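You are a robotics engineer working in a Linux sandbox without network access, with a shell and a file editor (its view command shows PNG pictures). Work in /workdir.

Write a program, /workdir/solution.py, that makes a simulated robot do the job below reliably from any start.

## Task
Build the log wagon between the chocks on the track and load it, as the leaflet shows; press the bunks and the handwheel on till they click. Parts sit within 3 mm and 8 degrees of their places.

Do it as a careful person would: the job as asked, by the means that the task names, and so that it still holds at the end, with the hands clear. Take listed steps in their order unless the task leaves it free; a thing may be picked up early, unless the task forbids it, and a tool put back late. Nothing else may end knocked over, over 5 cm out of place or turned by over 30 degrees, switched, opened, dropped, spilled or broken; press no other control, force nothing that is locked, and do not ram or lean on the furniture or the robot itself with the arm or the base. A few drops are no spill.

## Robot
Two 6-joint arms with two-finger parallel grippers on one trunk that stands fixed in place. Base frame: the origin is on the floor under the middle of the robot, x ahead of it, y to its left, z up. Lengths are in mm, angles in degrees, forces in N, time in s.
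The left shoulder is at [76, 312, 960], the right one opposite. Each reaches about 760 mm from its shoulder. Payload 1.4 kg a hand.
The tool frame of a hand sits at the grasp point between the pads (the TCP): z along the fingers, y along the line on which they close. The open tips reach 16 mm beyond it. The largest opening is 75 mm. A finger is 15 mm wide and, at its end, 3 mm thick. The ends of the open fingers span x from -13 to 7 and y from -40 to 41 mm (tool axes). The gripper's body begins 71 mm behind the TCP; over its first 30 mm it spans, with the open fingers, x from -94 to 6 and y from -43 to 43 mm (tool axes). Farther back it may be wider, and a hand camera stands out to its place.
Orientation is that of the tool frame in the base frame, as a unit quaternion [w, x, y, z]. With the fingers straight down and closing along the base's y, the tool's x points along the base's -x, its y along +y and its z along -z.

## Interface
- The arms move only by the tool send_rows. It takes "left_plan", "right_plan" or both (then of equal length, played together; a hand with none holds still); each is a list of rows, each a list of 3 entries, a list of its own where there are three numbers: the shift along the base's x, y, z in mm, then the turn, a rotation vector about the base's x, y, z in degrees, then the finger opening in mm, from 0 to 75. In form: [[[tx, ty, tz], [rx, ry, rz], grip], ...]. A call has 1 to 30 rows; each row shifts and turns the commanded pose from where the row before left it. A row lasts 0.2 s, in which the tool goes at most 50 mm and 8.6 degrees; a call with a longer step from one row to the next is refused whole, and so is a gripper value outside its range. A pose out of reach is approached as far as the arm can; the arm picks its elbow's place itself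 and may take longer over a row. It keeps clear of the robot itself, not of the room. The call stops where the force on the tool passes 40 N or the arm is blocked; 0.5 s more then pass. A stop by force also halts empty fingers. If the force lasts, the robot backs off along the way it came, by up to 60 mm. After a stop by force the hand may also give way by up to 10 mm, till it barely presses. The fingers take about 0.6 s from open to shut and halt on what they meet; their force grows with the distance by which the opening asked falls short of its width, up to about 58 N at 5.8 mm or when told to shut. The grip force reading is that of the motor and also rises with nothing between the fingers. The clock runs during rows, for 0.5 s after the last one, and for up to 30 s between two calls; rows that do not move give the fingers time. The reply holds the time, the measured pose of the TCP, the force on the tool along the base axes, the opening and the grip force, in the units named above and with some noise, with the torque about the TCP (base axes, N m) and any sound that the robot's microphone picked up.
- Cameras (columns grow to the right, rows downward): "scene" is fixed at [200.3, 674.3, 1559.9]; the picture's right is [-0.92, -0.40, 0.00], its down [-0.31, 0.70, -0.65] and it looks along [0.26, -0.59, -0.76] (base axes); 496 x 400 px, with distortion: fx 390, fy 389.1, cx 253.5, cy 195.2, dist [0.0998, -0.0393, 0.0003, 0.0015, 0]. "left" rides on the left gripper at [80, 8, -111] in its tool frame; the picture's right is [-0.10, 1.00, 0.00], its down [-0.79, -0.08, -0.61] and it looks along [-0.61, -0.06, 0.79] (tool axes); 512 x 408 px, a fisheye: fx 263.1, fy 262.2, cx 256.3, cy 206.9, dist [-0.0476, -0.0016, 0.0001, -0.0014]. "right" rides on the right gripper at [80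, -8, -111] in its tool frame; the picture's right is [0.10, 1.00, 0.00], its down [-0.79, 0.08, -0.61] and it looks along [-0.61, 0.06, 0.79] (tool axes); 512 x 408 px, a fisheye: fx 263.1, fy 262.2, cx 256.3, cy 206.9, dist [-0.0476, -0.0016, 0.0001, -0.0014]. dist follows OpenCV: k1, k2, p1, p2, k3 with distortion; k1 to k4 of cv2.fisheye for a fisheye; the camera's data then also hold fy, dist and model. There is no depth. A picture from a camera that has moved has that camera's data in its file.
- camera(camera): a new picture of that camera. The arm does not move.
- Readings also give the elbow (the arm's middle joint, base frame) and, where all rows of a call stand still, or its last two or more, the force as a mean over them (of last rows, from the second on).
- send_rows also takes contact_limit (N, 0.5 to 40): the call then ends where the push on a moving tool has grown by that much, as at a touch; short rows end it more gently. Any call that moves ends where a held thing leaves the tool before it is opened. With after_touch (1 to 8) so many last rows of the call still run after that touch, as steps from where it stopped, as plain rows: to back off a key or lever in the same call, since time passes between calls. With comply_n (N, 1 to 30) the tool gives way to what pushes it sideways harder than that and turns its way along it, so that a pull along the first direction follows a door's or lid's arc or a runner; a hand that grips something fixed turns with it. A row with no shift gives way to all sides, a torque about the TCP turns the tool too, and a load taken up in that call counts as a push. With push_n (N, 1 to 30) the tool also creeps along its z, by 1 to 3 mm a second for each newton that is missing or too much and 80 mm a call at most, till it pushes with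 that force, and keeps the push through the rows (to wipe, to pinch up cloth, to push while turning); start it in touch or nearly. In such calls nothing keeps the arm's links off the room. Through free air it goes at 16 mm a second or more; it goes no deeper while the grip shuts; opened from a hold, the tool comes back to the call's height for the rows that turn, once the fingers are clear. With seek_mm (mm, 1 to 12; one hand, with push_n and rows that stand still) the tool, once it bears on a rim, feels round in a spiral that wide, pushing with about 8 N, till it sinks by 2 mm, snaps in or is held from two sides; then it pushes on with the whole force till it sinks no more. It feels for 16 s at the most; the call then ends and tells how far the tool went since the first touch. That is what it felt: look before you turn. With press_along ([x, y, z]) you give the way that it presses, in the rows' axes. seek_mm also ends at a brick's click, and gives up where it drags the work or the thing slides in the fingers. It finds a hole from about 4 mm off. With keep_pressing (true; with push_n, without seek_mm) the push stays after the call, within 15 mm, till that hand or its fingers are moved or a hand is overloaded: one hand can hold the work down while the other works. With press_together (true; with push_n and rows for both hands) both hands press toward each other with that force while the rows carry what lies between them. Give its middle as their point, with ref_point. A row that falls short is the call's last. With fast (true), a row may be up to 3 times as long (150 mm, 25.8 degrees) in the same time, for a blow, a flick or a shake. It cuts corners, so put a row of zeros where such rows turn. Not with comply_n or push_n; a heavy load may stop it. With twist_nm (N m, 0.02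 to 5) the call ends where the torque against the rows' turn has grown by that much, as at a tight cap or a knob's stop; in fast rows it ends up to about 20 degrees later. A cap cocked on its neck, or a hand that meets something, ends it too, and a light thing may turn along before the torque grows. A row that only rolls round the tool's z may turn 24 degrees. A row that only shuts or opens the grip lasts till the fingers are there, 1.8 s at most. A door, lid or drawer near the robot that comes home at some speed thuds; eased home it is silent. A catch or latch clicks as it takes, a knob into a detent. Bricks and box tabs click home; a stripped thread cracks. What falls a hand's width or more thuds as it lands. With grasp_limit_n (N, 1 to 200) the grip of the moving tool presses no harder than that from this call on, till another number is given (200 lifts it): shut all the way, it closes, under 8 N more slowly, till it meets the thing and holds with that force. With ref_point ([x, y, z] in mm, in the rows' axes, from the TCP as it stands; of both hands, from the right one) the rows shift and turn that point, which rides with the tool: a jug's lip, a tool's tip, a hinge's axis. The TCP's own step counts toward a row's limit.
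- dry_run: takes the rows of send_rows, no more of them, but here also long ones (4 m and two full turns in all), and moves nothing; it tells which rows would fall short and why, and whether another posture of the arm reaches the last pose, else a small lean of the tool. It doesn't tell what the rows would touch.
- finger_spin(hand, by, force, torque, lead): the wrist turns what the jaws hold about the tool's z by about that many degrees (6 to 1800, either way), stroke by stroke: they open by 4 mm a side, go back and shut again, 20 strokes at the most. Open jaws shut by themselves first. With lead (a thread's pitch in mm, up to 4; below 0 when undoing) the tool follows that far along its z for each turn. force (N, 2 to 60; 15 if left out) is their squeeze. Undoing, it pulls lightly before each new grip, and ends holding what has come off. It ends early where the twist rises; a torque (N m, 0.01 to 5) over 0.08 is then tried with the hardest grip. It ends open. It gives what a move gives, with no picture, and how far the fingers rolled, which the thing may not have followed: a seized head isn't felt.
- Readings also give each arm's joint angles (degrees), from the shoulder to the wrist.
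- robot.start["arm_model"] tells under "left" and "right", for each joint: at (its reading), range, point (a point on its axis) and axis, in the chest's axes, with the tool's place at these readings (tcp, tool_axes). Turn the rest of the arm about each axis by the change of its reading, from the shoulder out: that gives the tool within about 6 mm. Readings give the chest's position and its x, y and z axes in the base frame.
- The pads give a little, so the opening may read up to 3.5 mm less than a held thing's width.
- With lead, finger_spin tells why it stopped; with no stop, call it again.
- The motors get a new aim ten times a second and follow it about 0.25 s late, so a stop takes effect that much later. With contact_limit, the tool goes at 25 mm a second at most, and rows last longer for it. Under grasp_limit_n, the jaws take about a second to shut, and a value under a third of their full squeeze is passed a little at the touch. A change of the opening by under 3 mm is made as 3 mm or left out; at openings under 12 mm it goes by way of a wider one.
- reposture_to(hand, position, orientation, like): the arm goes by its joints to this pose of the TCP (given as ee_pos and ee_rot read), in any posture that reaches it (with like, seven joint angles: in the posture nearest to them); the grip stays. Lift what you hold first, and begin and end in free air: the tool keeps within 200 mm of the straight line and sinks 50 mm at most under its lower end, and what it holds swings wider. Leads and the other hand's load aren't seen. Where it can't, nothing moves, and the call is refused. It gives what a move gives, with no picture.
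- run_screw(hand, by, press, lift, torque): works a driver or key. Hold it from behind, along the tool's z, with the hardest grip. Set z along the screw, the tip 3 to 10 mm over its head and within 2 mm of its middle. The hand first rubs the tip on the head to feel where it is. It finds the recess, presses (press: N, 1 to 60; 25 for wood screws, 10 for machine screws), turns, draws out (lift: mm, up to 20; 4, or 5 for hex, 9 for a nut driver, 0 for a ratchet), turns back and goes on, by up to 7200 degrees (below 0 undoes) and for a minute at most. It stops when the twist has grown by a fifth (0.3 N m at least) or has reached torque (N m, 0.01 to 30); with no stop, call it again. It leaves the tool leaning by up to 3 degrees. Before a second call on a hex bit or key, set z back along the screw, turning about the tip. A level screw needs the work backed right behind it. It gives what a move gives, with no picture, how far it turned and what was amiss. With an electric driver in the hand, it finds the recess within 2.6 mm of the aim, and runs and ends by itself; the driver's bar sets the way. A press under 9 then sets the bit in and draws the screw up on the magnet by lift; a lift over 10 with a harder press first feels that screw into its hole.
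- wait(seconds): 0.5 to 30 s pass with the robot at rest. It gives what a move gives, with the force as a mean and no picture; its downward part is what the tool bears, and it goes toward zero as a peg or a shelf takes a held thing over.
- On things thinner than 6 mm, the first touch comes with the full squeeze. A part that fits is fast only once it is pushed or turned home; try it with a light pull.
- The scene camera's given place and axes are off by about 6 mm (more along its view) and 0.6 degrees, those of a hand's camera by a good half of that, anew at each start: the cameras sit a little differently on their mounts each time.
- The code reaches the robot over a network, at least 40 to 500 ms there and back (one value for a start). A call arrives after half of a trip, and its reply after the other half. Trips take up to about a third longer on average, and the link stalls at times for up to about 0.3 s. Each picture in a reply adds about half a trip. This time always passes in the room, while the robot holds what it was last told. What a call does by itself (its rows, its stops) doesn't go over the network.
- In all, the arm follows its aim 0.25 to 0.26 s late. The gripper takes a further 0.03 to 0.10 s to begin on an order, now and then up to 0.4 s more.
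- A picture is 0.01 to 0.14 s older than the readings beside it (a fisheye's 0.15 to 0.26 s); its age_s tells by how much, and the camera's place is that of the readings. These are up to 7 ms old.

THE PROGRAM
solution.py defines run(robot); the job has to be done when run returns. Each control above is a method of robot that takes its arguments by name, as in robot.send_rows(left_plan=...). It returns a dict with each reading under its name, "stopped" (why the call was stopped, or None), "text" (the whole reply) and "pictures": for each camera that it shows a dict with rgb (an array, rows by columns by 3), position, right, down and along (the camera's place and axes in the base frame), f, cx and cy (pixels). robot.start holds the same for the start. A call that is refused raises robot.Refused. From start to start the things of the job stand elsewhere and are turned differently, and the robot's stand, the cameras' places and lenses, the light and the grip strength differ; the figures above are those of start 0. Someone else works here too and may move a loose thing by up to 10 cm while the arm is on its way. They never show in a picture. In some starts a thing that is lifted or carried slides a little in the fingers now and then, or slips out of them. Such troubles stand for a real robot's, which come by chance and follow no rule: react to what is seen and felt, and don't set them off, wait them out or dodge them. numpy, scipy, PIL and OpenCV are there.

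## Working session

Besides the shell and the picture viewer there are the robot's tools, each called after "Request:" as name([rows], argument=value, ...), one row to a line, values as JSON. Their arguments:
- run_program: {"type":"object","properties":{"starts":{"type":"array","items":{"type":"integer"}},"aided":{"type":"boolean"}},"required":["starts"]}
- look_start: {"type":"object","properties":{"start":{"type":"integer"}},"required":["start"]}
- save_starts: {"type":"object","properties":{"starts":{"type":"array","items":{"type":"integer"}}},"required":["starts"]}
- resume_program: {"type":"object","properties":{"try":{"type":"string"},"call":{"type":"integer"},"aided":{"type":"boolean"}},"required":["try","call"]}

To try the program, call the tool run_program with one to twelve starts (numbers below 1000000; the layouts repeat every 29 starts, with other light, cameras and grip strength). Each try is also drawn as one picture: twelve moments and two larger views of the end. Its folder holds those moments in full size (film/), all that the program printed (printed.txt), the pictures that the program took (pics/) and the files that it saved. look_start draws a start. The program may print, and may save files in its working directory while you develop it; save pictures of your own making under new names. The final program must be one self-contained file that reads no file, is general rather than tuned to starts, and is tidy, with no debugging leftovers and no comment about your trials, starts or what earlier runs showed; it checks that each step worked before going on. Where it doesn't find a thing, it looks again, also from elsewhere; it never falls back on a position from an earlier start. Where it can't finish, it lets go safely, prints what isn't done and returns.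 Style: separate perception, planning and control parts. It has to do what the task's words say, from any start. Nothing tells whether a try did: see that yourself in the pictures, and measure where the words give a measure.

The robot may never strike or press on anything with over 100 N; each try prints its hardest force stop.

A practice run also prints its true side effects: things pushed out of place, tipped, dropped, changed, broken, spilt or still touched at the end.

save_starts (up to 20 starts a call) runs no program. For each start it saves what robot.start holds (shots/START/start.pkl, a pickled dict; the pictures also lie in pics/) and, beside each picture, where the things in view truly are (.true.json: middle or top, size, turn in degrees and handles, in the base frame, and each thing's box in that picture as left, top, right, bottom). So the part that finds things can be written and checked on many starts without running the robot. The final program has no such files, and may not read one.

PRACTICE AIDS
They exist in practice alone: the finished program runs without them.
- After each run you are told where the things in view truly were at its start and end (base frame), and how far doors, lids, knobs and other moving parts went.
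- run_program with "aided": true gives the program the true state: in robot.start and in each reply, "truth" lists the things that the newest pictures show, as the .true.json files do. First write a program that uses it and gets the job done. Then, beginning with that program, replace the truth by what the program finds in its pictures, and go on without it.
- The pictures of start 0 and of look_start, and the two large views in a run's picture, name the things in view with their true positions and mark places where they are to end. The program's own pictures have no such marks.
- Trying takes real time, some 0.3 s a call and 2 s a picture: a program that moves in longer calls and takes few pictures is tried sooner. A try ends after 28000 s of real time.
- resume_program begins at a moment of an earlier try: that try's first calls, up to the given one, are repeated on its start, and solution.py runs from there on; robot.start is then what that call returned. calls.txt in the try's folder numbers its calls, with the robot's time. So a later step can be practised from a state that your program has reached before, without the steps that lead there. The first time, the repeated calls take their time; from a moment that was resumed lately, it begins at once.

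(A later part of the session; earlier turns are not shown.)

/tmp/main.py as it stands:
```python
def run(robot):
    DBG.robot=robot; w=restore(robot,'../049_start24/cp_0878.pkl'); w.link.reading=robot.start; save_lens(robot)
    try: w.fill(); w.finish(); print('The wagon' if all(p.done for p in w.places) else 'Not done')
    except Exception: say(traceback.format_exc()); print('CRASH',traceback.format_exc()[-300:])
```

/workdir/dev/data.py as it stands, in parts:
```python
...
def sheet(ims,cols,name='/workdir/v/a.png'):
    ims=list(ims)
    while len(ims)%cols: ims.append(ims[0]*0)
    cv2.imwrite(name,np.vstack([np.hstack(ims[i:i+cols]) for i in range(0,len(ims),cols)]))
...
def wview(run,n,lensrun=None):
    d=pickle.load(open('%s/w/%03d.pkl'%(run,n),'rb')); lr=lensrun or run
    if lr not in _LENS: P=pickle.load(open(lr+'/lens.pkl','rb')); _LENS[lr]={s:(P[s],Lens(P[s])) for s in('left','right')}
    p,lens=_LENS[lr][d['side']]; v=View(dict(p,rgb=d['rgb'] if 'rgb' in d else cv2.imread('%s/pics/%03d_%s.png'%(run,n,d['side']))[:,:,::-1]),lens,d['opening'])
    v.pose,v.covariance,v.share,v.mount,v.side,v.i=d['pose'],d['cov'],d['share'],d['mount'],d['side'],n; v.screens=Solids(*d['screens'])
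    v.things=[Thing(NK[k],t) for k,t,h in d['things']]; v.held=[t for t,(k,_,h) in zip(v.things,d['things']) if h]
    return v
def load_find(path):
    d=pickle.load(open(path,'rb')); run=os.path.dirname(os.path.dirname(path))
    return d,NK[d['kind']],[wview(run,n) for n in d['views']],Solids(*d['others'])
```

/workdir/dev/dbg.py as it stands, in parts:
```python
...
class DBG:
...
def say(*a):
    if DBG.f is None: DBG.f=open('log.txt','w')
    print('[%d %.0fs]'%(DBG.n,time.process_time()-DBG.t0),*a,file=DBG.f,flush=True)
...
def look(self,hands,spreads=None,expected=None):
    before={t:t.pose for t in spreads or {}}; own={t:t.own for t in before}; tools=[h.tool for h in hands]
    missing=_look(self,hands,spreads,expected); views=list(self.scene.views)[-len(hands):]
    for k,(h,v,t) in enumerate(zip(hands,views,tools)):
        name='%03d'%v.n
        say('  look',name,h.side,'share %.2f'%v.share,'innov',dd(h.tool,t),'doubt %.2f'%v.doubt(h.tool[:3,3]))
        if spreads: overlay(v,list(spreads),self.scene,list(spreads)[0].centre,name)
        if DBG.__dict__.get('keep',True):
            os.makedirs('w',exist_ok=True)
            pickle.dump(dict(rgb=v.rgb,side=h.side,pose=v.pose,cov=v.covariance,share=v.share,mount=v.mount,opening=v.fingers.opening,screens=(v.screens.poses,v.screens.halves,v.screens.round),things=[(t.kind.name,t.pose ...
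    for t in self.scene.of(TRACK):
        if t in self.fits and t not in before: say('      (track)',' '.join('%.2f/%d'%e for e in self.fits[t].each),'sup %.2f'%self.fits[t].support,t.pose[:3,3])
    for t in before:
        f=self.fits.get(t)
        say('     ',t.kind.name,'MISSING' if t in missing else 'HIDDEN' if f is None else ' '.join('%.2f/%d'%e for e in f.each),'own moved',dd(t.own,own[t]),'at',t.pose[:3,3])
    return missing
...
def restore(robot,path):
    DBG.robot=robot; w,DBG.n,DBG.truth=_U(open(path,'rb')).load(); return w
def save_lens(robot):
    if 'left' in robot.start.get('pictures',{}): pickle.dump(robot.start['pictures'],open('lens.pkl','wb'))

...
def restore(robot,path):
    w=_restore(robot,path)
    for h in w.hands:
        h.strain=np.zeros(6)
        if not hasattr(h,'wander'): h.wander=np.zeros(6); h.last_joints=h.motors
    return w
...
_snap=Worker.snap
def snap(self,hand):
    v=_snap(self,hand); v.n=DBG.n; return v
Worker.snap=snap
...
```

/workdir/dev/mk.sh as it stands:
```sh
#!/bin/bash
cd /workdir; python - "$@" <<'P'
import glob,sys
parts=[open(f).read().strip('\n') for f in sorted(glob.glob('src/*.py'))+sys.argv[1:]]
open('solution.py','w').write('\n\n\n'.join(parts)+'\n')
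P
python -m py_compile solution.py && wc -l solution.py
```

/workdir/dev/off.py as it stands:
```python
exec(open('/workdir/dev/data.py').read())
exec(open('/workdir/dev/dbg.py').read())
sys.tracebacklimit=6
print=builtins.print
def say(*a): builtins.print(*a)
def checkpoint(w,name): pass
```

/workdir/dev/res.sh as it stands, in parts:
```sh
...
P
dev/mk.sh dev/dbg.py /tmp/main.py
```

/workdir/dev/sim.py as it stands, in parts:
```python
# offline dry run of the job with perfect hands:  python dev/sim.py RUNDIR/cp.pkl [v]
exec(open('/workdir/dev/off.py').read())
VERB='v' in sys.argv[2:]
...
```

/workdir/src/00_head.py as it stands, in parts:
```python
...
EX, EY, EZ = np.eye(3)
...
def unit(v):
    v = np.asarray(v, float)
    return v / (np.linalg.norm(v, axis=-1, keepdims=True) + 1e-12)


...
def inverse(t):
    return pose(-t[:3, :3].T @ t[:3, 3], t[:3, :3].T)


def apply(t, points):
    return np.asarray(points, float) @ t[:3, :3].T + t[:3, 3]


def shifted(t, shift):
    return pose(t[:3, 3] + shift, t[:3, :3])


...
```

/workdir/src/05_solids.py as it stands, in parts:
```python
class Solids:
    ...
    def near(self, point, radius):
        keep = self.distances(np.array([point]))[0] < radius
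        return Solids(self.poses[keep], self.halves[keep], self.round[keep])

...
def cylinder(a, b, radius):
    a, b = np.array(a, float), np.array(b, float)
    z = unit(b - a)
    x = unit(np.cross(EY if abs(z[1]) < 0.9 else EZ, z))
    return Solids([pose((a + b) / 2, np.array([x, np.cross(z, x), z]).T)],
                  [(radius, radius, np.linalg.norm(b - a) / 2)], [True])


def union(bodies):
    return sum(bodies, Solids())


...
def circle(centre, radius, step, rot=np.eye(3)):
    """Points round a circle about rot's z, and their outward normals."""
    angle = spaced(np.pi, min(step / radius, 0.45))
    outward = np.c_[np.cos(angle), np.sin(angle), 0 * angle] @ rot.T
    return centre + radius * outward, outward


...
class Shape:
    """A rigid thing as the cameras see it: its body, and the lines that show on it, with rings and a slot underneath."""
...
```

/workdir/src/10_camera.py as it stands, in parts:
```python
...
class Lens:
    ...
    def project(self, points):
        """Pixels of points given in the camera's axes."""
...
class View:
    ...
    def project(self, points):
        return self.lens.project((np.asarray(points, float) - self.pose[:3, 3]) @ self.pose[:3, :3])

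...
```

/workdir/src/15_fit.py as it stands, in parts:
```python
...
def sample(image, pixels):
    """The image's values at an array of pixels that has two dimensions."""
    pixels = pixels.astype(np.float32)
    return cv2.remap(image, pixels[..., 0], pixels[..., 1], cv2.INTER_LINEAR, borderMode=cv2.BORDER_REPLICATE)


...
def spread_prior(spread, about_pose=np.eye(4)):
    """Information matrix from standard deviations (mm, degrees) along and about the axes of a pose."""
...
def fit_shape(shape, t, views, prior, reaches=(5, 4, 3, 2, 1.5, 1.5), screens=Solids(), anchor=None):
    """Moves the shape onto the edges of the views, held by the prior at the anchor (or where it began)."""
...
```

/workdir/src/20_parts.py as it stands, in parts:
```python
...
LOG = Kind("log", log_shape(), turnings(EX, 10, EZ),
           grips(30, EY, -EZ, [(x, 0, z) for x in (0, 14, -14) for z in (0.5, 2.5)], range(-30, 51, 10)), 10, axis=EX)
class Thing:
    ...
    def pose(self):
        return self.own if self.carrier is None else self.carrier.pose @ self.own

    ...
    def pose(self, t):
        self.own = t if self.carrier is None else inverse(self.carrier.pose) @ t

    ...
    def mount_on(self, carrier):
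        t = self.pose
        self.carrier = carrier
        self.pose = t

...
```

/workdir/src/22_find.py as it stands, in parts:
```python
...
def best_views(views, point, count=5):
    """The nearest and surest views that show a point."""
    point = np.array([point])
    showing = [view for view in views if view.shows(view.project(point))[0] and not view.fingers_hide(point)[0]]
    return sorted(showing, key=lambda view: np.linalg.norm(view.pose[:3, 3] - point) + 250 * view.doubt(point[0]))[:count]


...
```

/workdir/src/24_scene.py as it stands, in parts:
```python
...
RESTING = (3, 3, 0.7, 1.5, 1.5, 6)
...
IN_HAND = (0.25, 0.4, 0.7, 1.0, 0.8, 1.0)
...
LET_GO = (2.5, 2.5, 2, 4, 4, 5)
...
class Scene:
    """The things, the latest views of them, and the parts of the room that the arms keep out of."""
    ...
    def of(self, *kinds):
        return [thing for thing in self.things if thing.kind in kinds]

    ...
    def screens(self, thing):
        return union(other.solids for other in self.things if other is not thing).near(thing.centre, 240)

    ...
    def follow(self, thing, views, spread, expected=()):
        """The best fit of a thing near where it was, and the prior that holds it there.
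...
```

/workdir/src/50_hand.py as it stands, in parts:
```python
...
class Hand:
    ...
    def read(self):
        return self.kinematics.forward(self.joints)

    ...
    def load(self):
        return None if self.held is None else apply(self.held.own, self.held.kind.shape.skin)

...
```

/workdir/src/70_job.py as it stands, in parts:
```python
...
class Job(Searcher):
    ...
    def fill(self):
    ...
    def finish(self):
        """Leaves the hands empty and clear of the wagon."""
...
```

```bash
cd /workdir && cat > /tmp/l3.py <<'EOF'
import sys; a=sys.argv[1:]; sys.argv=['x']
exec(open('/workdir/dev/off.py').read())
# rectified picture of the end face plane for the resting, well-known logs
ims=[]
for spec in a:
    run,n=spec.split(':'); v=wview('runs/'+run,int(n)); eye=v.pose[:3,3]
    tool=(v.pose@inverse(v.mount))[:3,3]
    log=min([t for t in v.things if t.kind is LOG],key=lambda t:np.linalg.norm(t.centre-tool))
    loc=apply(inverse(log.pose),eye)
    if abs(loc[0])<80: print(spec,'no face',loc); continue
    s=np.sign(loc[0]); ax=log.pose[:3,0]*s; side=unit(np.cross(EZ,ax)); up=np.cross(ax,side)
    g=np.linspace(-24,24,288); X,Y=np.meshgrid(g,-g)
    P=log.centre+75*ax+X[...,None]*side+Y[...,None]*up
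    im=sample(v.rgb[:,:,::-1].copy(),v.project(P.reshape(-1,3)).reshape(288,288,2)); im=(255*(im/255.)**0.7).astype(np.uint8)
    cv2.circle(im,(144,144),90,(0,0,255),1); cv2.putText(im,spec[9:]+' %.0f'%np.linalg.norm(log.centre+75*ax-eye),(5,18),0,0.55,(0,255,255),2); ims.append(im)
sheet(ims,5)
EOF
rm -f v/a.png; python3 /tmp/l3.py 059_start29:1008 059_start29:1009 059_start29:1012 059_start29:1013 059_start43:1069 059_start43:1064 059_start43:1065 $(for r in 37 38 39 40; do grep -B6 -E "RESULT (far|top) log" runs/059_start$r/log.txt | grep " look " | awk -v r=$r '{print "059_start" r ":" $4}' | head -4; done) 2>&1 | tail -8
```

```text
059_start37:1051 no face [ 65.59 267.22  76.34]
059_start40:1235 no face [-72.72 248.22 121.42]
```

View /workdir/v/a.png

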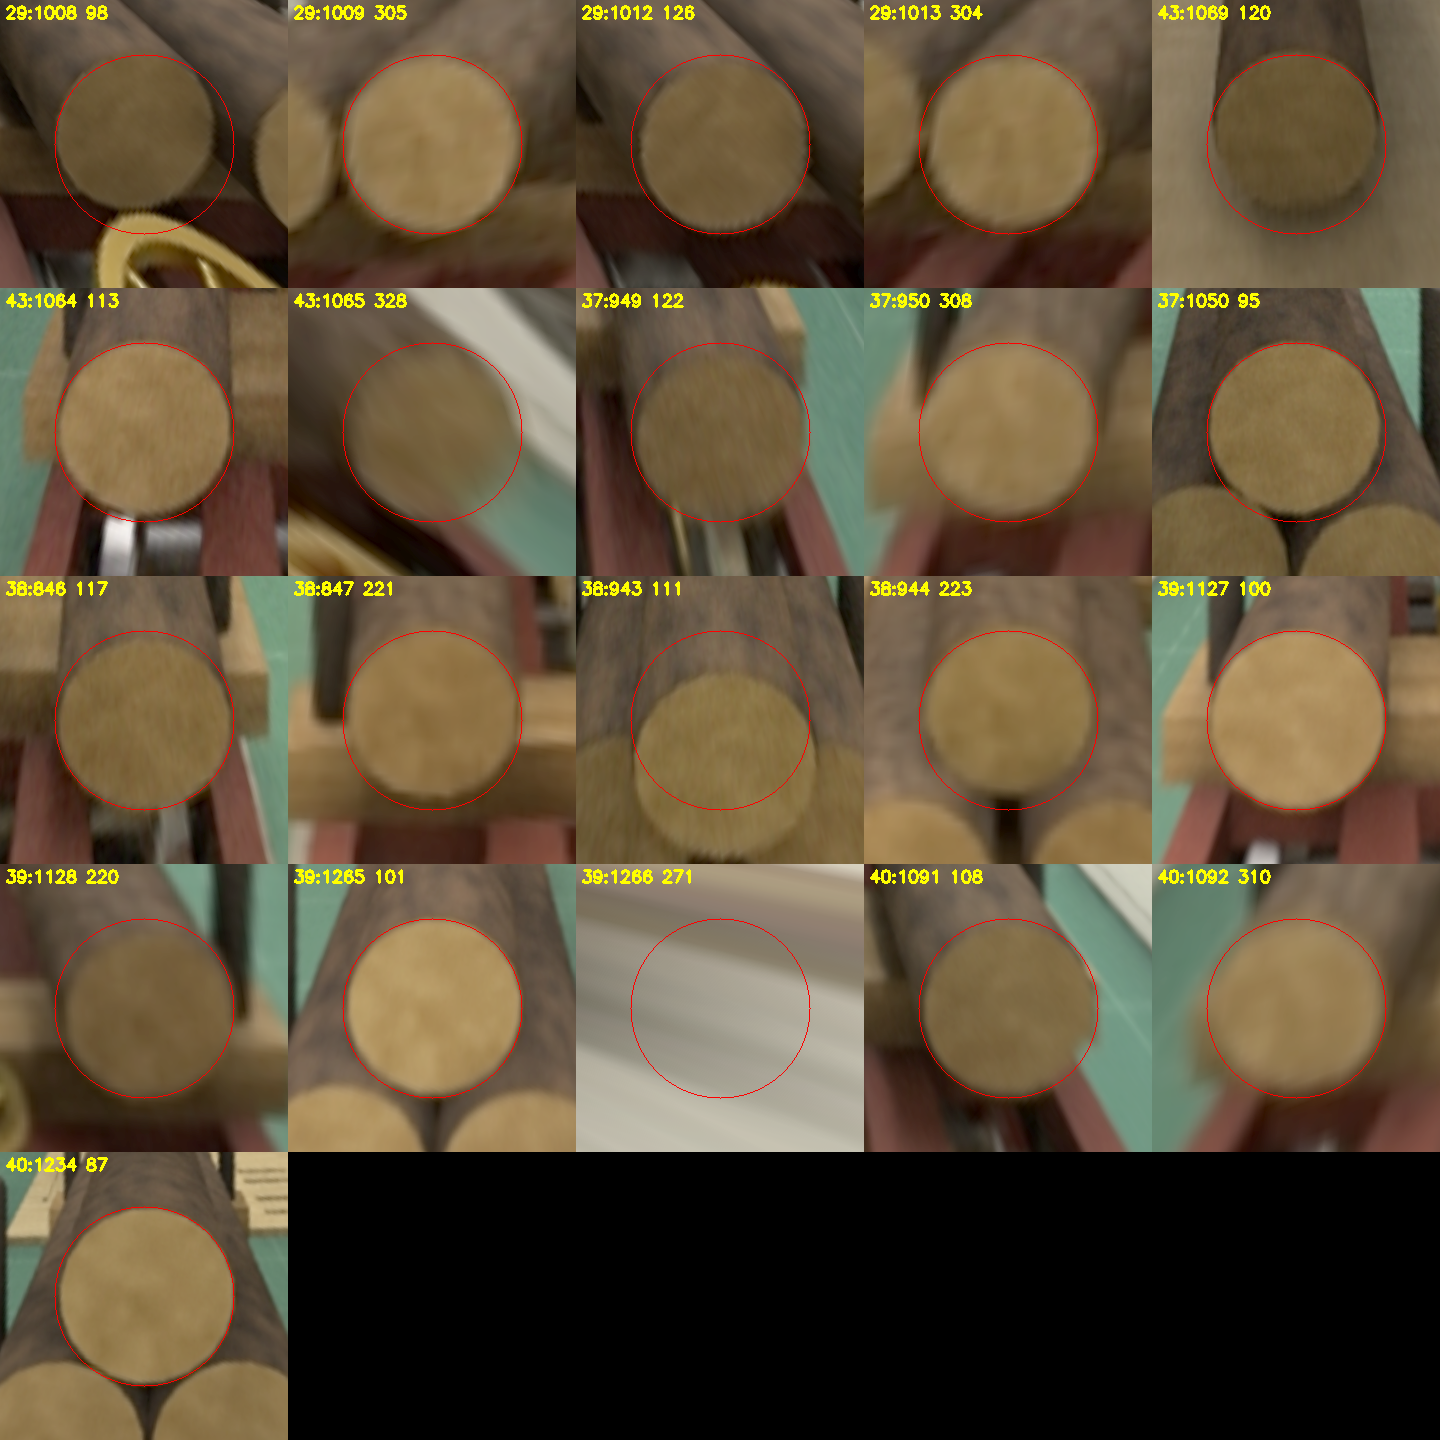

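```bash
cd /workdir && cat > /tmp/l4.py <<'EOF'
import sys; a=sys.argv[1:]; sys.argv=['x']
exec(open('/workdir/dev/off.py').read())
ims=[]
for run in a:
    d,kind,views,others=load_find(sorted(glob.glob('runs/'+run+'/f/*_log.pkl'))[0])
    for t in d['found']:
        v=best_views(views,t[:3,3])[0]; eye=v.pose[:3,3]; ax=t[:3,0]; c=t[:3,3].copy(); 
        n=unit((eye-c)-ax*((eye-c)@ax)); side=np.cross(n,ax)
        X,Y=np.meshgrid(np.linspace(-85,85,510),np.linspace(-22,22,132))
        P=c+X[...,None]*ax+Y[...,None]*side
        im=sample(v.rgb[:,:,::-1].copy(),v.project(P.reshape(-1,3)).reshape(132,510,2)); im=(255*(im/255.)**0.7).astype(np.uint8)
        cv2.rectangle(im,(30,21),(480,111),(0,0,255),1); cv2.putText(im,run[9:]+' z%.1f'%c[2],(5,14),0,0.45,(0,255,255),1); ims.append(im)
sheet(ims,3)
EOF
rm -f v/a.png; python3 /tmp/l4.py 059_start29 059_start37 059_start38 059_start39 059_start40 059_start43 2>&1 | tail -3
```

```text
(no output)
```

View /workdir/v/a.png

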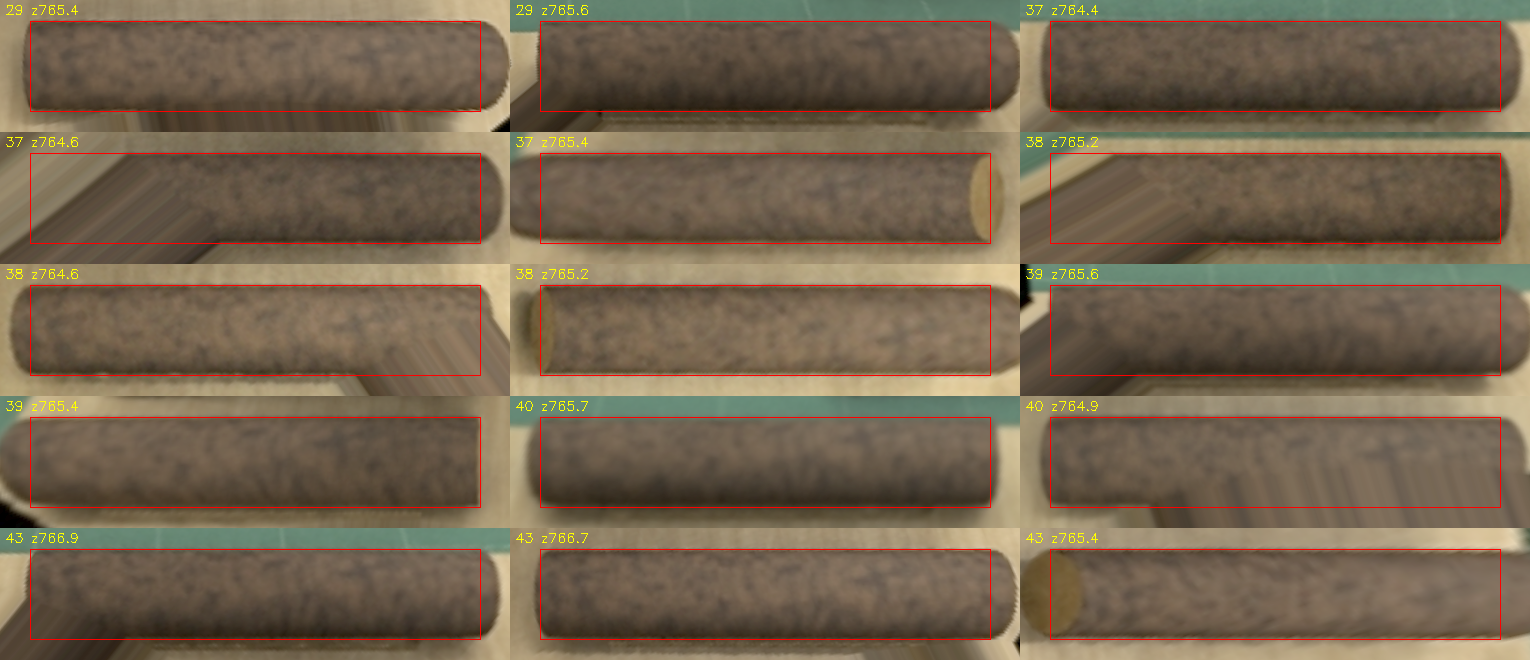

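```bash
cd /workdir && python3 - <<'EOF'
s=open('dev/dbg.py').read()
s=s.replace("v=_snap(self,hand); v.n=DBG.n; return v","v=_snap(self,hand); v.n=DBG.n; v.truth=DBG.__dict__.get('last_truth'); return v")
s=s.replace("pickle.dump(dict(rgb=v.rgb,side=h.side,","pickle.dump(dict(truth=v.truth,before=[(t.kind.name,p) for t,p in before.items()],rgb=v.rgb,side=h.side,")
open('dev/dbg.py','w').write(s)
EOF
cat dev/res.sh; for r in 29 38 39 43; do grep -B1 "PLAN far log" runs/059_start$r/log.txt | head -1; done; dev/res.sh 059_start29 $(grep -B1 "PLAN far log" runs/059_start29/log.txt | head -1 | awk '{print $NF}')
```

```text
#!/bin/bash
# dev/res.sh RUN CALL [python statement instead of fill+finish]
cd /workdir; body="${3:-w.fill(); w.finish(); print('The wagon' if all(p.done for p in w.places) else 'Not done')}"
cat > /tmp/main.py <<P
def run(robot):
    DBG.robot=robot; w=restore(robot,'../$1/cp_$(printf %04d $2).pkl'); w.link.reading=robot.start; save_lens(robot)
    try: $body
    except Exception: say(traceback.format_exc()); print('CRASH',traceback.format_exc()[-300:])
P
dev/mk.sh dev/dbg.py /tmp/main.py
[880 186s] == checkpoint 0880 call 880
[766 174s] == checkpoint 0766 call 766
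[1030 248s] == checkpoint 1030 call 1030
[1014 214s] == checkpoint 1014 call 1014
3156 solution.py
```

```bash
cd /workdir && cat > dev/resm.sh <<'EOF'
#!/bin/bash
# dev/resm.sh RUN:CALL ...   (one per start)
cd /workdir
cat > /tmp/main.py <<P
def run(robot):
    here=os.path.basename(os.getcwd()).split('_')[1]
    r,c=[s.split(':') for s in "$*".split() if s.split(':')[0].split('_')[1]==here][0]
    DBG.robot=robot; w=restore(robot,'../%s/cp_%04d.pkl'%(r,int(c))); w.link.reading=robot.start; save_lens(robot)
    try: w.fill(); w.finish(); print('The wagon' if all(p.done for p in w.places) else 'Not done')
    except Exception: say(traceback.format_exc()); print('CRASH',traceback.format_exc()[-300:])
P
dev/mk.sh dev/dbg.py /tmp/main.py
EOF
chmod +x dev/resm.sh; dev/resm.sh 059_start29:880 059_start38:766 059_start39:1030 059_start43:1014
```

```text
3158 solution.py
```

Request:
resume_program(try="059_start29", call=880, aided=true)

```text
start 29: the program ran to its end; ended at 1989 s after 237 calls; force stops 0; side effects: none; picture: runs/060_start29/film.png
truly, at the start (base frame, mm): wheelset middle [405.0, -97.0, 764.0], turned -116.0 degrees; wheelset middle [468.0, -175.0, 768.0], turned -89.0 degrees; wagon frame middle [511.0, 404.0, 785.0], turned 5.0 degrees; knuckle coupler middle [551.0, 319.0, 756.0], turned -85.0 degrees; knuckle coupler middle [700.0, 369.0, 748.0], turned 62.0 degrees; stake middle [398.0, 305.0, 783.0], turned -85.0 degrees; stake middle [434.0, 308.0, 783.0], turned -85.0 degrees; stake middle [471.0, 311.0, 783.0], turned -85.0 degrees; stake middle [508.0, 315.0, 783.0], turned -85.0 degrees; log middle [664.0, -186.0, 765.0], turned -89.0 degrees; log middle [608.0, -187.0, 765.0], turned -89.0 degrees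; log middle [552.0, -187.0, 765.0], turned -89.0 degrees; log bunk middle [469.0, -229.0, 757.0], turned -89.0 degrees; log bunk middle [433.0, -271.0, 757.0], turned -93.0 degrees; brake handwheel middle [751.0, 352.0, 748.0], turned -46.0 degrees; wagon frame board middle [515.0, 364.0, 752.0], turned -85.0 degrees
truly, at the end (base frame, mm): wheelset middle [585.0, 152.0, 784.0], turned -90.0 degrees; wheelset middle [585.0, 48.0, 784.0], turned -90.0 degrees; wagon frame middle [585.0, 100.0, 810.0], turned -90.0 degrees; knuckle coupler middle [586.0, 226.0, 803.0], turned 90.0 degrees; knuckle coupler middle [584.0, -26.0, 803.0], turned -90.0 degrees; stake middle [621.0, 152.0, 850.0], turned -43.0 degrees; stake middle [549.0, 49.0, 850.0], turned -73.0 degrees; stake middle [550.0, 152.0, 850.0], turned -143.0 degrees; stake middle [620.0, 47.0, 850.0], turned -124.0 degrees; log middle [585.0, 101.0, 870.0], turned 90.0 degrees; log middle [569.0, 100.0, 845.0], turned -91.0 degrees; log middle [600.0, 99.0, 845.0], turned 90.0 degrees; log bunk middle [585.0, 48.0, 823.0], turned -91.0 degrees; log bunk middle [585.0, 152.0, 823.0], turned 90.0 degrees; brake handwheel middle [558.0, 2.0, 845.0], turned -57.0 degrees; wagon frame board middle [515.0, 363.0, 752.0], turned -85.0 degrees
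The wagon
```

Request:
resume_program(try="059_start38", call=766, aided=true)

```text
start 38: the program ran to its end; ended at 1563 s after 192 calls; force stops 0; side effects: none; picture: runs/061_start38/film.png
truly, at the start (base frame, mm): wheelset middle [358.0, -148.0, 768.0], turned 90.0 degrees; wheelset middle [298.0, -240.0, 764.0], turned 66.0 degrees; wagon frame middle [429.0, 346.0, 785.0], turned 3.0 degrees; knuckle coupler middle [464.0, 260.0, 756.0], turned -87.0 degrees; knuckle coupler middle [714.0, 256.0, 748.0], turned 78.0 degrees; stake middle [311.0, 253.0, 783.0], turned -87.0 degrees; stake middle [348.0, 254.0, 783.0], turned -87.0 degrees; stake middle [385.0, 256.0, 783.0], turned -87.0 degrees; stake middle [422.0, 258.0, 783.0], turned -87.0 degrees; log middle [558.0, -257.0, 765.0], turned -92.0 degrees; log middle [502.0, -255.0, 765.0], turned -92.0 degrees; log middle [446.0, -254.0, 765.0], turned -92.0 degrees; log bunk middle [361.0, -291.0, 757.0], turned -92.0 degrees; log bunk middle [359.0, -339.0, 757.0], turned -92.0 degrees; brake handwheel middle [531.0, 237.0, 756.0], turned 178.0 degrees; chocked track middle [485.0, 50.0, 758.0], turned -90.0 degrees
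truly, at the end (base frame, mm): wheelset middle [486.0, 102.0, 784.0], turned 90.0 degrees; wheelset middle [485.0, -2.0, 784.0], turned 90.0 degrees; wagon frame middle [486.0, 50.0, 810.0], turned -90.0 degrees; knuckle coupler middle [487.0, 176.0, 803.0], turned 90.0 degrees; knuckle coupler middle [485.0, -76.0, 803.0], turned -90.0 degrees; stake middle [450.0, 102.0, 850.0], turned -131.0 degrees; stake middle [449.0, -2.0, 850.0], turned 129.0 degrees; stake middle [521.0, -3.0, 850.0], turned -49.0 degrees; stake middle [522.0, 103.0, 850.0], turned -137.0 degrees; log middle [502.0, 50.0, 845.0], turned -91.0 degrees; log middle [485.0, 50.0, 869.0], turned -91.0 degrees; log middle [469.0, 51.0, 845.0], turned 89.0 degrees; log bunk middle [486.0, -2.0, 823.0], turned -91.0 degrees; log bunk middle [487.0, 102.0, 823.0], turned -89.0 degrees; brake handwheel middle [460.0, -48.0, 845.0], turned -159.0 degrees; wagon frame board middle [431.0, 306.0, 752.0], turned -87.0 degrees
The wagon
```

Request:
resume_program(try="059_start39", call=1030, aided=true)

```text
start 39: the program ran to its end; ended at 2000 s after 264 calls; force stops 0; side effects: none; picture: runs/062_start39/film.png
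truly, at the start (base frame, mm): wheelset middle [468.0, -58.0, 764.0], turned -158.0 degrees; wheelset middle [458.0, -162.0, 768.0], turned -94.0 degrees; wagon frame middle [534.0, 418.0, 785.0], turned -6.0 degrees; knuckle coupler middle [556.0, 327.0, 756.0], turned -96.0 degrees; knuckle coupler middle [622.0, 309.0, 756.0], turned 129.0 degrees; stake middle [403.0, 344.0, 783.0], turned -96.0 degrees; stake middle [440.0, 340.0, 783.0], turned -96.0 degrees; stake middle [477.0, 336.0, 783.0], turned -96.0 degrees; stake middle [514.0, 332.0, 783.0], turned -96.0 degrees; log middle [652.0, -189.0, 765.0], turned -94.0 degrees; log middle [597.0, -185.0, 765.0], turned -94.0 degrees; log middle [541.0, -181.0, 765.0], turned -94.0 degrees; log bunk middle [377.0, -110.0, 751.0], turned 171.0 degrees; log bunk middle [451.0, -263.0, 757.0], turned -94.0 degrees; brake handwheel middle [791.0, 355.0, 748.0], turned 89.0 degrees; wagon frame board middle [530.0, 378.0, 752.0], turned -96.0 degrees
truly, at the end (base frame, mm): wheelset middle [585.0, 152.0, 784.0], turned -90.0 degrees; wheelset middle [586.0, 48.0, 784.0], turned -90.0 degrees; wagon frame middle [586.0, 100.0, 810.0], turned -90.0 degrees; knuckle coupler middle [587.0, -26.0, 803.0], turned -90.0 degrees; knuckle coupler middle [585.0, 226.0, 803.0], turned 90.0 degrees; stake middle [550.0, 152.0, 850.0], turned -82.0 degrees; stake middle [621.0, 152.0, 850.0], turned -174.0 degrees; stake middle [551.0, 48.0, 850.0], turned -59.0 degrees; stake middle [622.0, 48.0, 850.0], turned -98.0 degrees; log middle [586.0, 101.0, 870.0], turned -89.0 degrees; log middle [570.0, 100.0, 845.0], turned -89.0 degrees; log middle [602.0, 101.0, 845.0], turned 90.0 degrees; log bunk middle [586.0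, 48.0, 823.0], turned -90.0 degrees; log bunk middle [586.0, 152.0, 823.0], turned -90.0 degrees; brake handwheel middle [561.0, 2.0, 845.0], turned -169.0 degrees; wagon frame board middle [531.0, 378.0, 752.0], turned -96.0 degrees
The wagon
```

Request:
resume_program(try="059_start43", call=1014, aided=true)

```text
start 43: the program ran to its end; ended at 1749 s after 190 calls; force stops 0; side effects: none; picture: runs/063_start43/film.png
truly, at the start (base frame, mm): wheelset middle [394.0, 2.0, 764.0], turned 47.0 degrees; wheelset middle [386.0, -96.0, 768.0], turned -127.0 degrees; wagon frame middle [495.0, 455.0, 785.0], turned 0.0 degrees; knuckle coupler middle [502.0, 335.0, 756.0], turned 177.0 degrees; knuckle coupler middle [763.0, 411.0, 748.0], turned -2.0 degrees; stake middle [373.0, 367.0, 783.0], turned -90.0 degrees; stake middle [410.0, 367.0, 783.0], turned -90.0 degrees; stake middle [447.0, 367.0, 783.0], turned -90.0 degrees; stake middle [484.0, 367.0, 783.0], turned -90.0 degrees; log middle [603.0, -119.0, 765.0], turned -88.0 degrees; log middle [547.0, -120.0, 765.0], turned -88.0 degrees; log middle [492.0, -122.0, 765.0], turned -88.0 degrees; log bunk middle [409.0, -164.0, 757.0], turned -88.0 degrees; log bunk middle [389.0, -245.0, 755.0], turned -177.0 degrees; brake handwheel middle [598.0, 388.0, 756.0], turned 75.0 degrees; wheel and log board middle [489.0, -122.0, 748.0], turned -88.0 degrees
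truly, at the end (base frame, mm): wheelset middle [536.0, 202.0, 784.0], turned 90.0 degrees; wheelset middle [535.0, 99.0, 784.0], turned -90.0 degrees; wagon frame middle [536.0, 151.0, 810.0], turned -90.0 degrees; knuckle coupler middle [536.0, 276.0, 803.0], turned 90.0 degrees; knuckle coupler middle [535.0, 25.0, 803.0], turned -90.0 degrees; stake middle [570.0, 98.0, 850.0], turned -173.0 degrees; stake middle [501.0, 203.0, 850.0], turned 160.0 degrees; stake middle [500.0, 99.0, 850.0], turned 176.0 degrees; stake middle [571.0, 203.0, 850.0], turned 110.0 degrees; log middle [535.0, 151.0, 871.0], turned 90.0 degrees; log middle [520.0, 151.0, 845.0], turned -90.0 degrees; log middle [550.0, 150.0, 845.0], turned -90.0 degrees; log bunk middle [536.0, 99.0, 823.0], turned -91.0 degrees; log bunk middle [536.0, 203.0, 823.0], turned -90.0 degrees; brake handwheel middle [509.0, 53.0, 845.0], turned 57.0 degrees; wagon frame board middle [496.0, 415.0, 752.0], turned -90.0 degrees
The wagon
```

```bash
cd /workdir && cat > /tmp/l5.py <<'EOF'
import sys; a=sys.argv[1:]; sys.argv=['x']
exec(open('/workdir/dev/off.py').read())
for run in a:
    print(run); last=None
    for f in sorted(glob.glob('runs/'+run+'/w/*.pkl'),key=lambda f:int(os.path.basename(f)[:-4])):
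        d=pickle.load(open(f,'rb')); n=int(os.path.basename(f)[:-4])
        if not d['truth'] or not d['before'] or d['before'][0][0]!='log': continue
        b=d['before'][0][1]; logs=[(t,h) for k,t,h in d['things'] if k=='log']; t,h=min(logs,key=lambda e:np.linalg.norm(e[0][:3,3]-b[:3,3]))
        fr=[t for k,t,h in d['things'] if k=='frame'][0]
        tf=[np.array(x['centre']) for x in d['truth'] if x['name']=='wagon frame']
        if tf: last=fr[:3,3]+[0,0,35.5]-tf[0]
        if last is None: continue
        tl=[np.array(x['centre']) for x in d['truth'] if x['name']=='log']
        if not tl: continue
        c=min(tl,key=lambda c:np.linalg.norm(c+last-t[:3,3])); e=t[:3,3]-last-c
        print(' ',n,d['side'][0],'held' if h else 'free','err',e.round(1),'true',c)
EOF
python3 /tmp/l5.py 060_start29 063_start43 2>&1 | awk 'NR==1 || $0!=p {print; p=$0}' | tail -100 | cut -c1-90
```

```text
  920 l held err [-0.7  0.8 -0.8] true [383.   0. 782.]
  924 l held err [0.4 1.  0.1] true [593.  99. 902.]
  925 r free err [0.4 1.  0.1] true [593.  99. 902.]
  928 l held err [-0.5  1.5 -0.2] true [599.  98. 862.]
  929 r free err [-0.5  1.5 -0.2] true [599.  98. 862.]
  942 l held err [ 0.4  2.  -0.1] true [600.  98. 852.]
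  943 r free err [ 0.4  2.  -0.1] true [600.  98. 852.]
  950 l held err [-0.4  1.3 -0.5] true [600.  99. 846.]
  951 r free err [-0.4  1.3 -0.5] true [600.  99. 846.]
  954 l free err [ 0.4  0.3 -0.6] true [600.  99. 845.]
  955 r free err [ 0.4  0.3 -0.6] true [600.  99. 845.]
  959 r free err [-0.4 -1.9  0.8] true [ 608. -187.  765.]
  962 r free err [-0.3 -2.1  0.8] true [ 608. -187.  765.]
  967 r free err [-0.2 -2.1  0.8] true [ 608. -187.  765.]
  969 r held err [-0.7 -2.4 -0.8] true [ 607. -187.  789.]
  973 r held err [ 0.2 -0.2 -0.4] true [575. 105. 899.]
  974 l free err [ 0.2 -0.2 -0.4] true [575. 105. 899.]
  977 r held err [ 0.7 -0.  -0.9] true [573.  98. 860.]
  978 l free err [ 0.7 -0.  -0.9] true [573.  98. 860.]
  995 r held err [ 0.2 -0.1  1.5] true [570. 101. 851.]
  996 l free err [ 0.2 -0.1  1.5] true [570. 101. 851.]
  1005 r held err [ 0.3  0.4 -0.1] true [569. 100. 845.]
  1006 l free err [ 0.3  0.4 -0.1] true [569. 100. 845.]
  1009 r free err [ 0.5  0.6 -0.7] true [569. 100. 845.]
  1010 l free err [ 0.5  0.6 -0.7] true [569. 100. 845.]
  1014 r free err [-0.2 -0.7  0.5] true [ 664. -186.  765.]
  1017 r free err [-0.1 -1.8  0.4] true [ 664. -186.  765.]
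  1022 r free err [-0.7 -1.5 -0.6] true [ 664. -186.  766.]
  1024 r held err [-0.3 -2.  -0.4] true [ 660. -186.  788.]
  1027 r held err [-2.   0.1 -0.1] true [384.  -2. 776.]
  1029 r held err [-2.3  0.4 -0.5] true [386.  -1. 762.]
  1037 r free err [-1.5  0.2 -0.3] true [387.  -2. 757.]
  1041 l free err [ 0.   0.  -0.1] true [387.  -2. 757.]
  1044 l free err [-0.2  0.  -0.1] true [387.  -2. 757.]
  1049 l free err [0.1 0.7 0. ] true [387.  -3. 757.]
  1051 l held err [ 0.3 -0.   0.4] true [386.  -2. 782.]
  1055 l held err [-0.9 -1.5 -0.3] true [586. 100. 900.]
  1056 r free err [-0.9 -1.5 -0.3] true [586. 100. 900.]
  1058 l held err [-1.1 -1.1 -0.1] true [585. 100. 886.]
  1059 r free err [-1.1 -1.1 -0.1] true [585. 100. 886.]
  1068 l held err [-0.8 -1.8 -0.5] true [585. 101. 889.]
  1069 r free err [-0.8 -1.8 -0.5] true [585. 101. 889.]
  1077 l held err [-0.9 -1.9 -0.3] true [585. 102. 888.]
  1078 r free err [-0.9 -1.9 -0.3] true [585. 102. 888.]
  1092 l held err [-1.  -1.7 -0.7] true [585. 101. 877.]
  1093 r free err [-1.  -1.7 -0.7] true [585. 101. 877.]
  1098 l held err [-0.1 -1.6 -0.6] true [584. 101. 871.]
  1099 r free err [-0.1 -1.6 -0.6] true [584. 101. 871.]
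  1102 l free err [-1.1 -0.9 -0.3] true [585. 101. 870.]
  1103 r free err [-1.1 -0.9 -0.3] true [585. 101. 870.]
063_start43
  1018 l free err [0.1 1.6 0.3] true [ 492. -122.  765.]
  1021 l free err [-0.6  2.2  0.3] true [ 492. -122.  765.]
  1027 l free err [ 0.   0.9 -0.6] true [ 490. -122.  766.]
  1029 l held err [ 0.6  1.  -0.2] true [ 488. -120.  788.]
  1033 l held err [ 0.9  1.5 -0. ] true [542. 151. 902.]
  1034 r free err [ 0.9  1.5 -0. ] true [542. 151. 902.]
  1037 l held err [ 0.1  1.4 -1. ] true [547. 149. 864.]
  1038 r free err [ 0.1  1.4 -1. ] true [547. 149. 864.]
  1052 l held err [ 0.3  0.5 -0.8] true [551. 150. 852.]
  1053 r free err [ 0.3  0.5 -0.8] true [551. 150. 852.]
  1061 l held err [ 0.2  1.3 -1.2] true [551. 150. 847.]
  1062 r free err [ 0.2  1.3 -1.2] true [551. 150. 847.]
  1065 l free err [ 0.5  0.8 -0.6] true [549. 150. 845.]
  1066 r free err [ 0.5  0.8 -0.6] true [549. 150. 845.]
  1070 r free err [ 0.3 -1.6  1.6] true [ 547. -120.  765.]
  1073 r free err [ 0.5 -2.4  1.6] true [ 547. -120.  765.]
  1079 r free err [ 0.8 -2.5  1.5] true [ 547. -120.  765.]
  1081 r held err [ 1.2 -2.1  1.5] true [ 545. -121.  787.]
  1085 r held err [ 0.9  0.2 -0.6] true [527. 154. 898.]
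  1086 l free err [ 0.9  0.2 -0.6] true [527. 154. 898.]
  1089 r held err [ 0.4  0.6 -1. ] true [524. 148. 863.]
  1090 l free err [ 0.4  0.6 -1. ] true [524. 148. 863.]
  1101 r held err [ 0.7 -0.2 -0.7] true [520. 151. 852.]
  1102 l free err [ 0.7 -0.2 -0.7] true [520. 151. 852.]
  1110 r held err [ 1.1  0.5 -0.6] true [519. 151. 847.]
  1111 l free err [ 1.1  0.5 -0.6] true [519. 151. 847.]
  1114 r free err [ 0.2  0.9 -0.4] true [520. 151. 845.]
  1115 l free err [ 0.2  0.9 -0.4] true [520. 151. 845.]
  1119 r free err [-0.2 -1.9  1.5] true [ 603. -119.  765.]
  1122 r free err [-0.1 -2.5  1.4] true [ 603. -119.  765.]
  1127 r free err [ 0.1 -3.   1.1] true [ 603. -119.  765.]
  1129 r held err [ 0.4 -3.5  0.2] true [ 601. -119.  789.]
  1132 r held err [ 2.8 -0.7  0. ] true [333.  62. 779.]
  1134 r held err [ 2.9 -0.5 -0.3] true [332.  60. 761.]
  1141 r free err [-0.9  1.3 -0.4] true [332.  60. 757.]
  1146 l free err [-0.8  0.9 -0.4] true [332.  60. 757.]
  1149 l free err [-1.1  0.7 -0.4] true [332.  60. 757.]
  1155 l free err [-1.1  0.6 -0.4] true [332.  60. 757.]
  1157 l held err [-0.2  0.3  0.2] true [331.  60. 783.]
  1161 l held err [-0.4  0.7 -0.8] true [535. 154. 900.]
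  1162 r free err [-0.4  0.7 -0.8] true [535. 154. 900.]
  1164 l held err [-0.1  0.4 -0.2] true [535. 150. 888.]
  1165 r free err [-0.1  0.4 -0.2] true [535. 150. 888.]
  1176 l held err [-0.1  0.6  0.1] true [535. 150. 877.]
  1177 r free err [-0.1  0.6  0.1] true [535. 150. 877.]
  1185 l held err [-0.2  0.2 -0.9] true [535. 151. 872.]
  1186 r free err [-0.2  0.2 -0.9] true [535. 151. 872.]
  1189 l free err [ 0.1 -0.4 -0.9] true [535. 151. 871.]
  1190 r free err [ 0.1 -0.4 -0.9] true [535. 151. 871.]
```

```bash
cd /workdir && cat > /tmp/l6.py <<'EOF'
import sys; a=sys.argv[1:]; sys.argv=['x']
exec(open('/workdir/dev/off.py').read())
cases=[]
for run in ['060_start29','061_start38','062_start39','063_start43']:
    ds={int(os.path.basename(f)[:-4]):pickle.load(open(f,'rb')) for f in glob.glob('runs/'+run+'/w/*.pkl')}
    offs=[]
    for n,d in ds.items():
        tf=[np.array(x['centre']) for x in d['truth'] or [] if x['name']=='wagon frame']
        if tf and any(k=='frame' for k,_ in d['before']): offs.append([t for k,t,h in d['things'] if k=='frame'][0][:3,3]+[0,0,35.5]-tf[0])
    off=np.mean(offs,0); print(run,off,np.std(offs,0))
    for n,d in sorted(ds.items()):
        if not d['before'] or d['before'][0][0]!='log' or n-1 in ds and ds[n-1]['side']!=d['side']: continue
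        ns=[n,n+1] if n+1 in ds else [n]
        b=d['before'][0][1]; k=min((k for k,e in enumerate(d['things']) if e[0]=='log'),key=lambda k:np.linalg.norm(d['things'][k][1][:3,3]-b[:3,3]))
        t=d['things'][k][1]
        tl=[np.array(x['centre']) for m in ns for x in ds[m]['truth'] if x['name']=='log']
        c=min(tl,key=lambda c:np.linalg.norm(c+off-t[:3,3]))+off
        cases.append((run,ns,k,c,d['things'][k][2]))
pickle.dump(cases,open('/tmp/logcases.pkl','wb')); print(len(cases),sum(len(c[1])==2 for c in cases))
EOF
python3 /tmp/l6.py 2>&1 | tail -6
cat > /tmp/l7.py <<'EOF'
import sys; a=sys.argv[1:]; sys.argv=['x']
exec(open('/workdir/dev/off.py').read())
cases=[c for c in pickle.load(open('/tmp/logcases.pkl','rb')) if len(c[1])==2]
data=[]
for run,ns,k,c,held in cases:
    V=[wview('runs/'+run,n) for n in ns]; th=V[0].things; log=th[k]
    data.append((V,log.pose,union(o.solids for o in th if o is not log).near(log.centre,240),c,held))
def bench(name,shape,spread=(2,0.5,0.5,1,1,1),reaches=(5,4,3,2,1.5,1.5)):
    E=[]
    for V,t,scr,c,held in data:
        ax=t[:3,0]*np.sign(t[1,0]); e=[]
        for d in (-2.5,0,2.5):
            g=shifted(t,ax*((c-t[:3,3])@ax+d))
            f=fit_shape(shape,g,V,spread_prior(spread,pose((0,0,0),g[:3,:3])),reaches,scr); e.append((f.pose[:3,3]-c)@ax)
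        E.append([(t[:3,3]-c)@ax]+e+[held])
    E=np.array(E); h=E[:,4]>0
    print(name,'held rms',np.sqrt((E[h,:4]**2).mean(0)),'max',np.abs(E[h,:4]).max(0),'free',np.sqrt((E[~h,:4]**2).mean(0)),'mean',E[:,2].mean().round(2),flush=True)
def shape(r,step=4.0,face=None,fstep=3.0,half=75):
    s=Shape(cylinder((-half,0,0),(half,0,0),r),step)
    if face:
        s2=Shape(cylinder((-half,0,0),(half,0,0),face),fstep); s.lines=s2.lines
    return s
if __name__=='__main__' and not a:
    bench('now',LOG.shape)
    bench('14.6',shape(14.6))
    bench('14.8 f14.4',shape(14.8,face=14.4,fstep=4))
    bench('14.8 f14.4 dense',shape(14.8,face=14.4,fstep=1.5))
    bench('14.8 f14 dense',shape(14.8,face=14.,fstep=1.5))
    bench('wide',shape(14.8,face=14.4,fstep=1.5),reaches=(9,7,5,4,3,3))
EOF
python3 /tmp/l7.py 2>&1 | tail -8 | cut -c1-200
```

```text
060_start29 [-1.56  3.77  0.07] [0.48 0.21 0.13]
061_start38 [ 1.31 -3.48 -0.05] [0.37 0.26 0.21]
062_start39 [-3.88 -5.03  0.04] [0.68 0.18 0.19]
063_start43 [ 4.5  -1.2   0.17] [0.24 0.16 0.19]
152 65
Traceback (most recent call last):
  File "/tmp/l7.py", line 6, in <module>
    V=[wview('runs/'+run,n) for n in ns]; th=V[0].things; log=th[k]
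       ~~~~~^^^^^^^^^^^^^^^
  File "<string>", line 39, in wview
FileNotFoundError: [Errno 2] No such file or directory: 'runs/060_start29/lens.pkl'
```

```bash
cd /workdir && for p in 060:29 061:38 062:39 063:43; do cp runs/059_start${p#*:}/lens.pkl runs/${p%:*}_start${p#*:}/; done; python3 /tmp/l7.py 2>&1 | tail -8 | cut -c1-200
```

```text
now held rms [1.05 1.07 0.77 0.87] max [2.5  3.63 1.71 2.09] free [0.57 0.51 0.54 0.62] mean 0.0
14.6 held rms [1.05 1.49 0.65 0.71] max [2.5  4.83 1.51 1.74] free [0.57 0.52 0.53 0.57] mean 0.01
14.8 f14.4 held rms [1.05 1.57 0.66 0.86] max [2.5  4.23 1.93 2.12] free [0.57 0.68 0.56 0.57] mean -0.03
14.8 f14.4 dense held rms [1.05 1.28 0.6  0.91] max [2.5  4.34 1.41 2.39] free [0.57 0.55 0.51 0.54] mean 0.01
14.8 f14 dense held rms [1.05 1.37 0.58 0.87] max [2.5  3.57 1.32 2.43] free [0.57 0.78 0.65 0.91] mean -0.05
wide held rms [1.05 0.71 0.61 0.62] max [2.5  1.99 1.52 1.58] free [0.57 0.51 0.52 0.54] mean 0.04
```

```bash
cd /workdir && cat > /tmp/l8.py <<'EOF'
import sys; a=sys.argv[1:]; sys.argv=['x']
exec(open('/workdir/dev/off.py').read())
cases=pickle.load(open('/tmp/logcases.pkl','rb'))
class Car:
    carrier=None
    def __init__(s,t): s.tool=s.pose=t
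def bench(name):
    E=[]
    for run,ns,k,c,held in cases[::2]+[('059_start43',[1072],None,np.array([551.5,-121.2,765.2]),False),('059_start43',[1069],None,np.array([551.5,-121.2,765.2]),False)]:
        V=[wview('runs/'+run,n) for n in ns]; sc=Scene(); sc.things=V[0].things
        log=sc.things[k] if k is not None else min(sc.of(LOG),key=lambda t:np.linalg.norm(t.centre-c)); t=log.pose
        if held: log.mount_on(Car(V[0].pose@inverse(V[0].mount)))
        ax=t[:3,0]; e=[]
        for d in (-2.5,0,2.5):
            log.pose=shifted(t,ax*((c-t[:3,3])@ax+d))
            f,prior=sc.follow(log,V,IN_HAND if held else LET_GO if len(V)==2 else RESTING)
            f=fit_shape(LOG.shape,f.pose,V,prior,screens=sc.screens(log))
            e.append((f.pose[:3,3]-c)@ax)
        E.append(e+[held*2+len(V)-1,f.support])
    E=np.array(E)
    print(name,' | '.join('%s rms %s max %.1f sup %.2f min %.2f'%(nm,np.sqrt((E[E[:,3]==g,:3]**2).mean(0)),np.abs(E[E[:,3]==g,:3]).max(),E[E[:,3]==g,4].mean(),E[E[:,3]==g,4].min()) for g,nm in enumerate(['free1','free2','held1','held2'])),E[-2:,:3].ravel(),flush=True)
for spec in a:
    if spec!='now': LOG.shape=eval(spec)
    bench(spec[:60]+'\n')
EOF
(python3 /tmp/l8.py now "Shape(cylinder((-75,0,0),(75,0,0),14.7),4.0,rings=[((75*s,0,0),14.4,s*EX) for s in SIDES])" > /tmp/o1 2>&1 &
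python3 /tmp/l8.py "Shape(cylinder((-75,0,0),(75,0,0),14.6),5.0,rings=[((75*s,0,0),14.4,s*EX) for s in SIDES]*2)" > /tmp/o2 2>&1; wait); tail -n 4 /tmp/o1 /tmp/o2 | cut -c1-330
```

```text
==> /tmp/o1 <==
now
 free1 rms [1.84 2.25 1.44] max 10.1 sup 0.71 min 0.48 | free2 rms [0.58 0.59 0.64] max 0.9 sup 0.63 min 0.60 | held1 rms [2.43 0.26 2.41] max 2.5 sup 0.63 min 0.49 | held2 rms [1.67 0.41 1.86] max 2.6 sup 0.59 min 0.43 [-1.3  -0.74 -0.36 -2.57 -2.41 -2.2 ]
Shape(cylinder((-75,0,0),(75,0,0),14.7),4.0,rings=[((75*s,0,
 free1 rms [0.97 1.1  1.25] max 4.7 sup 0.66 min 0.36 | free2 rms [0.57 0.57 0.57] max 0.8 sup 0.66 min 0.61 | held1 rms [2.31 0.28 2.26] max 2.9 sup 0.51 min 0.38 | held2 rms [1.14 0.43 0.67] max 2.4 sup 0.65 min 0.53 [1.4  1.91 2.5  0.27 0.36 0.48]

==> /tmp/o2 <==
Shape(cylinder((-75,0,0),(75,0,0),14.6),5.0,rings=[((75*s,0,
 free1 rms [0.77 0.84 0.89] max 2.4 sup 0.67 min 0.57 | free2 rms [0.55 0.55 0.55] max 0.9 sup 0.69 min 0.63 | held1 rms [2.02 0.32 1.9 ] max 2.5 sup 0.59 min 0.44 | held2 rms [0.94 0.44 0.65] max 2.4 sup 0.68 min 0.61 [1.48 1.84 2.37 0.27 0.38 0.48]
```

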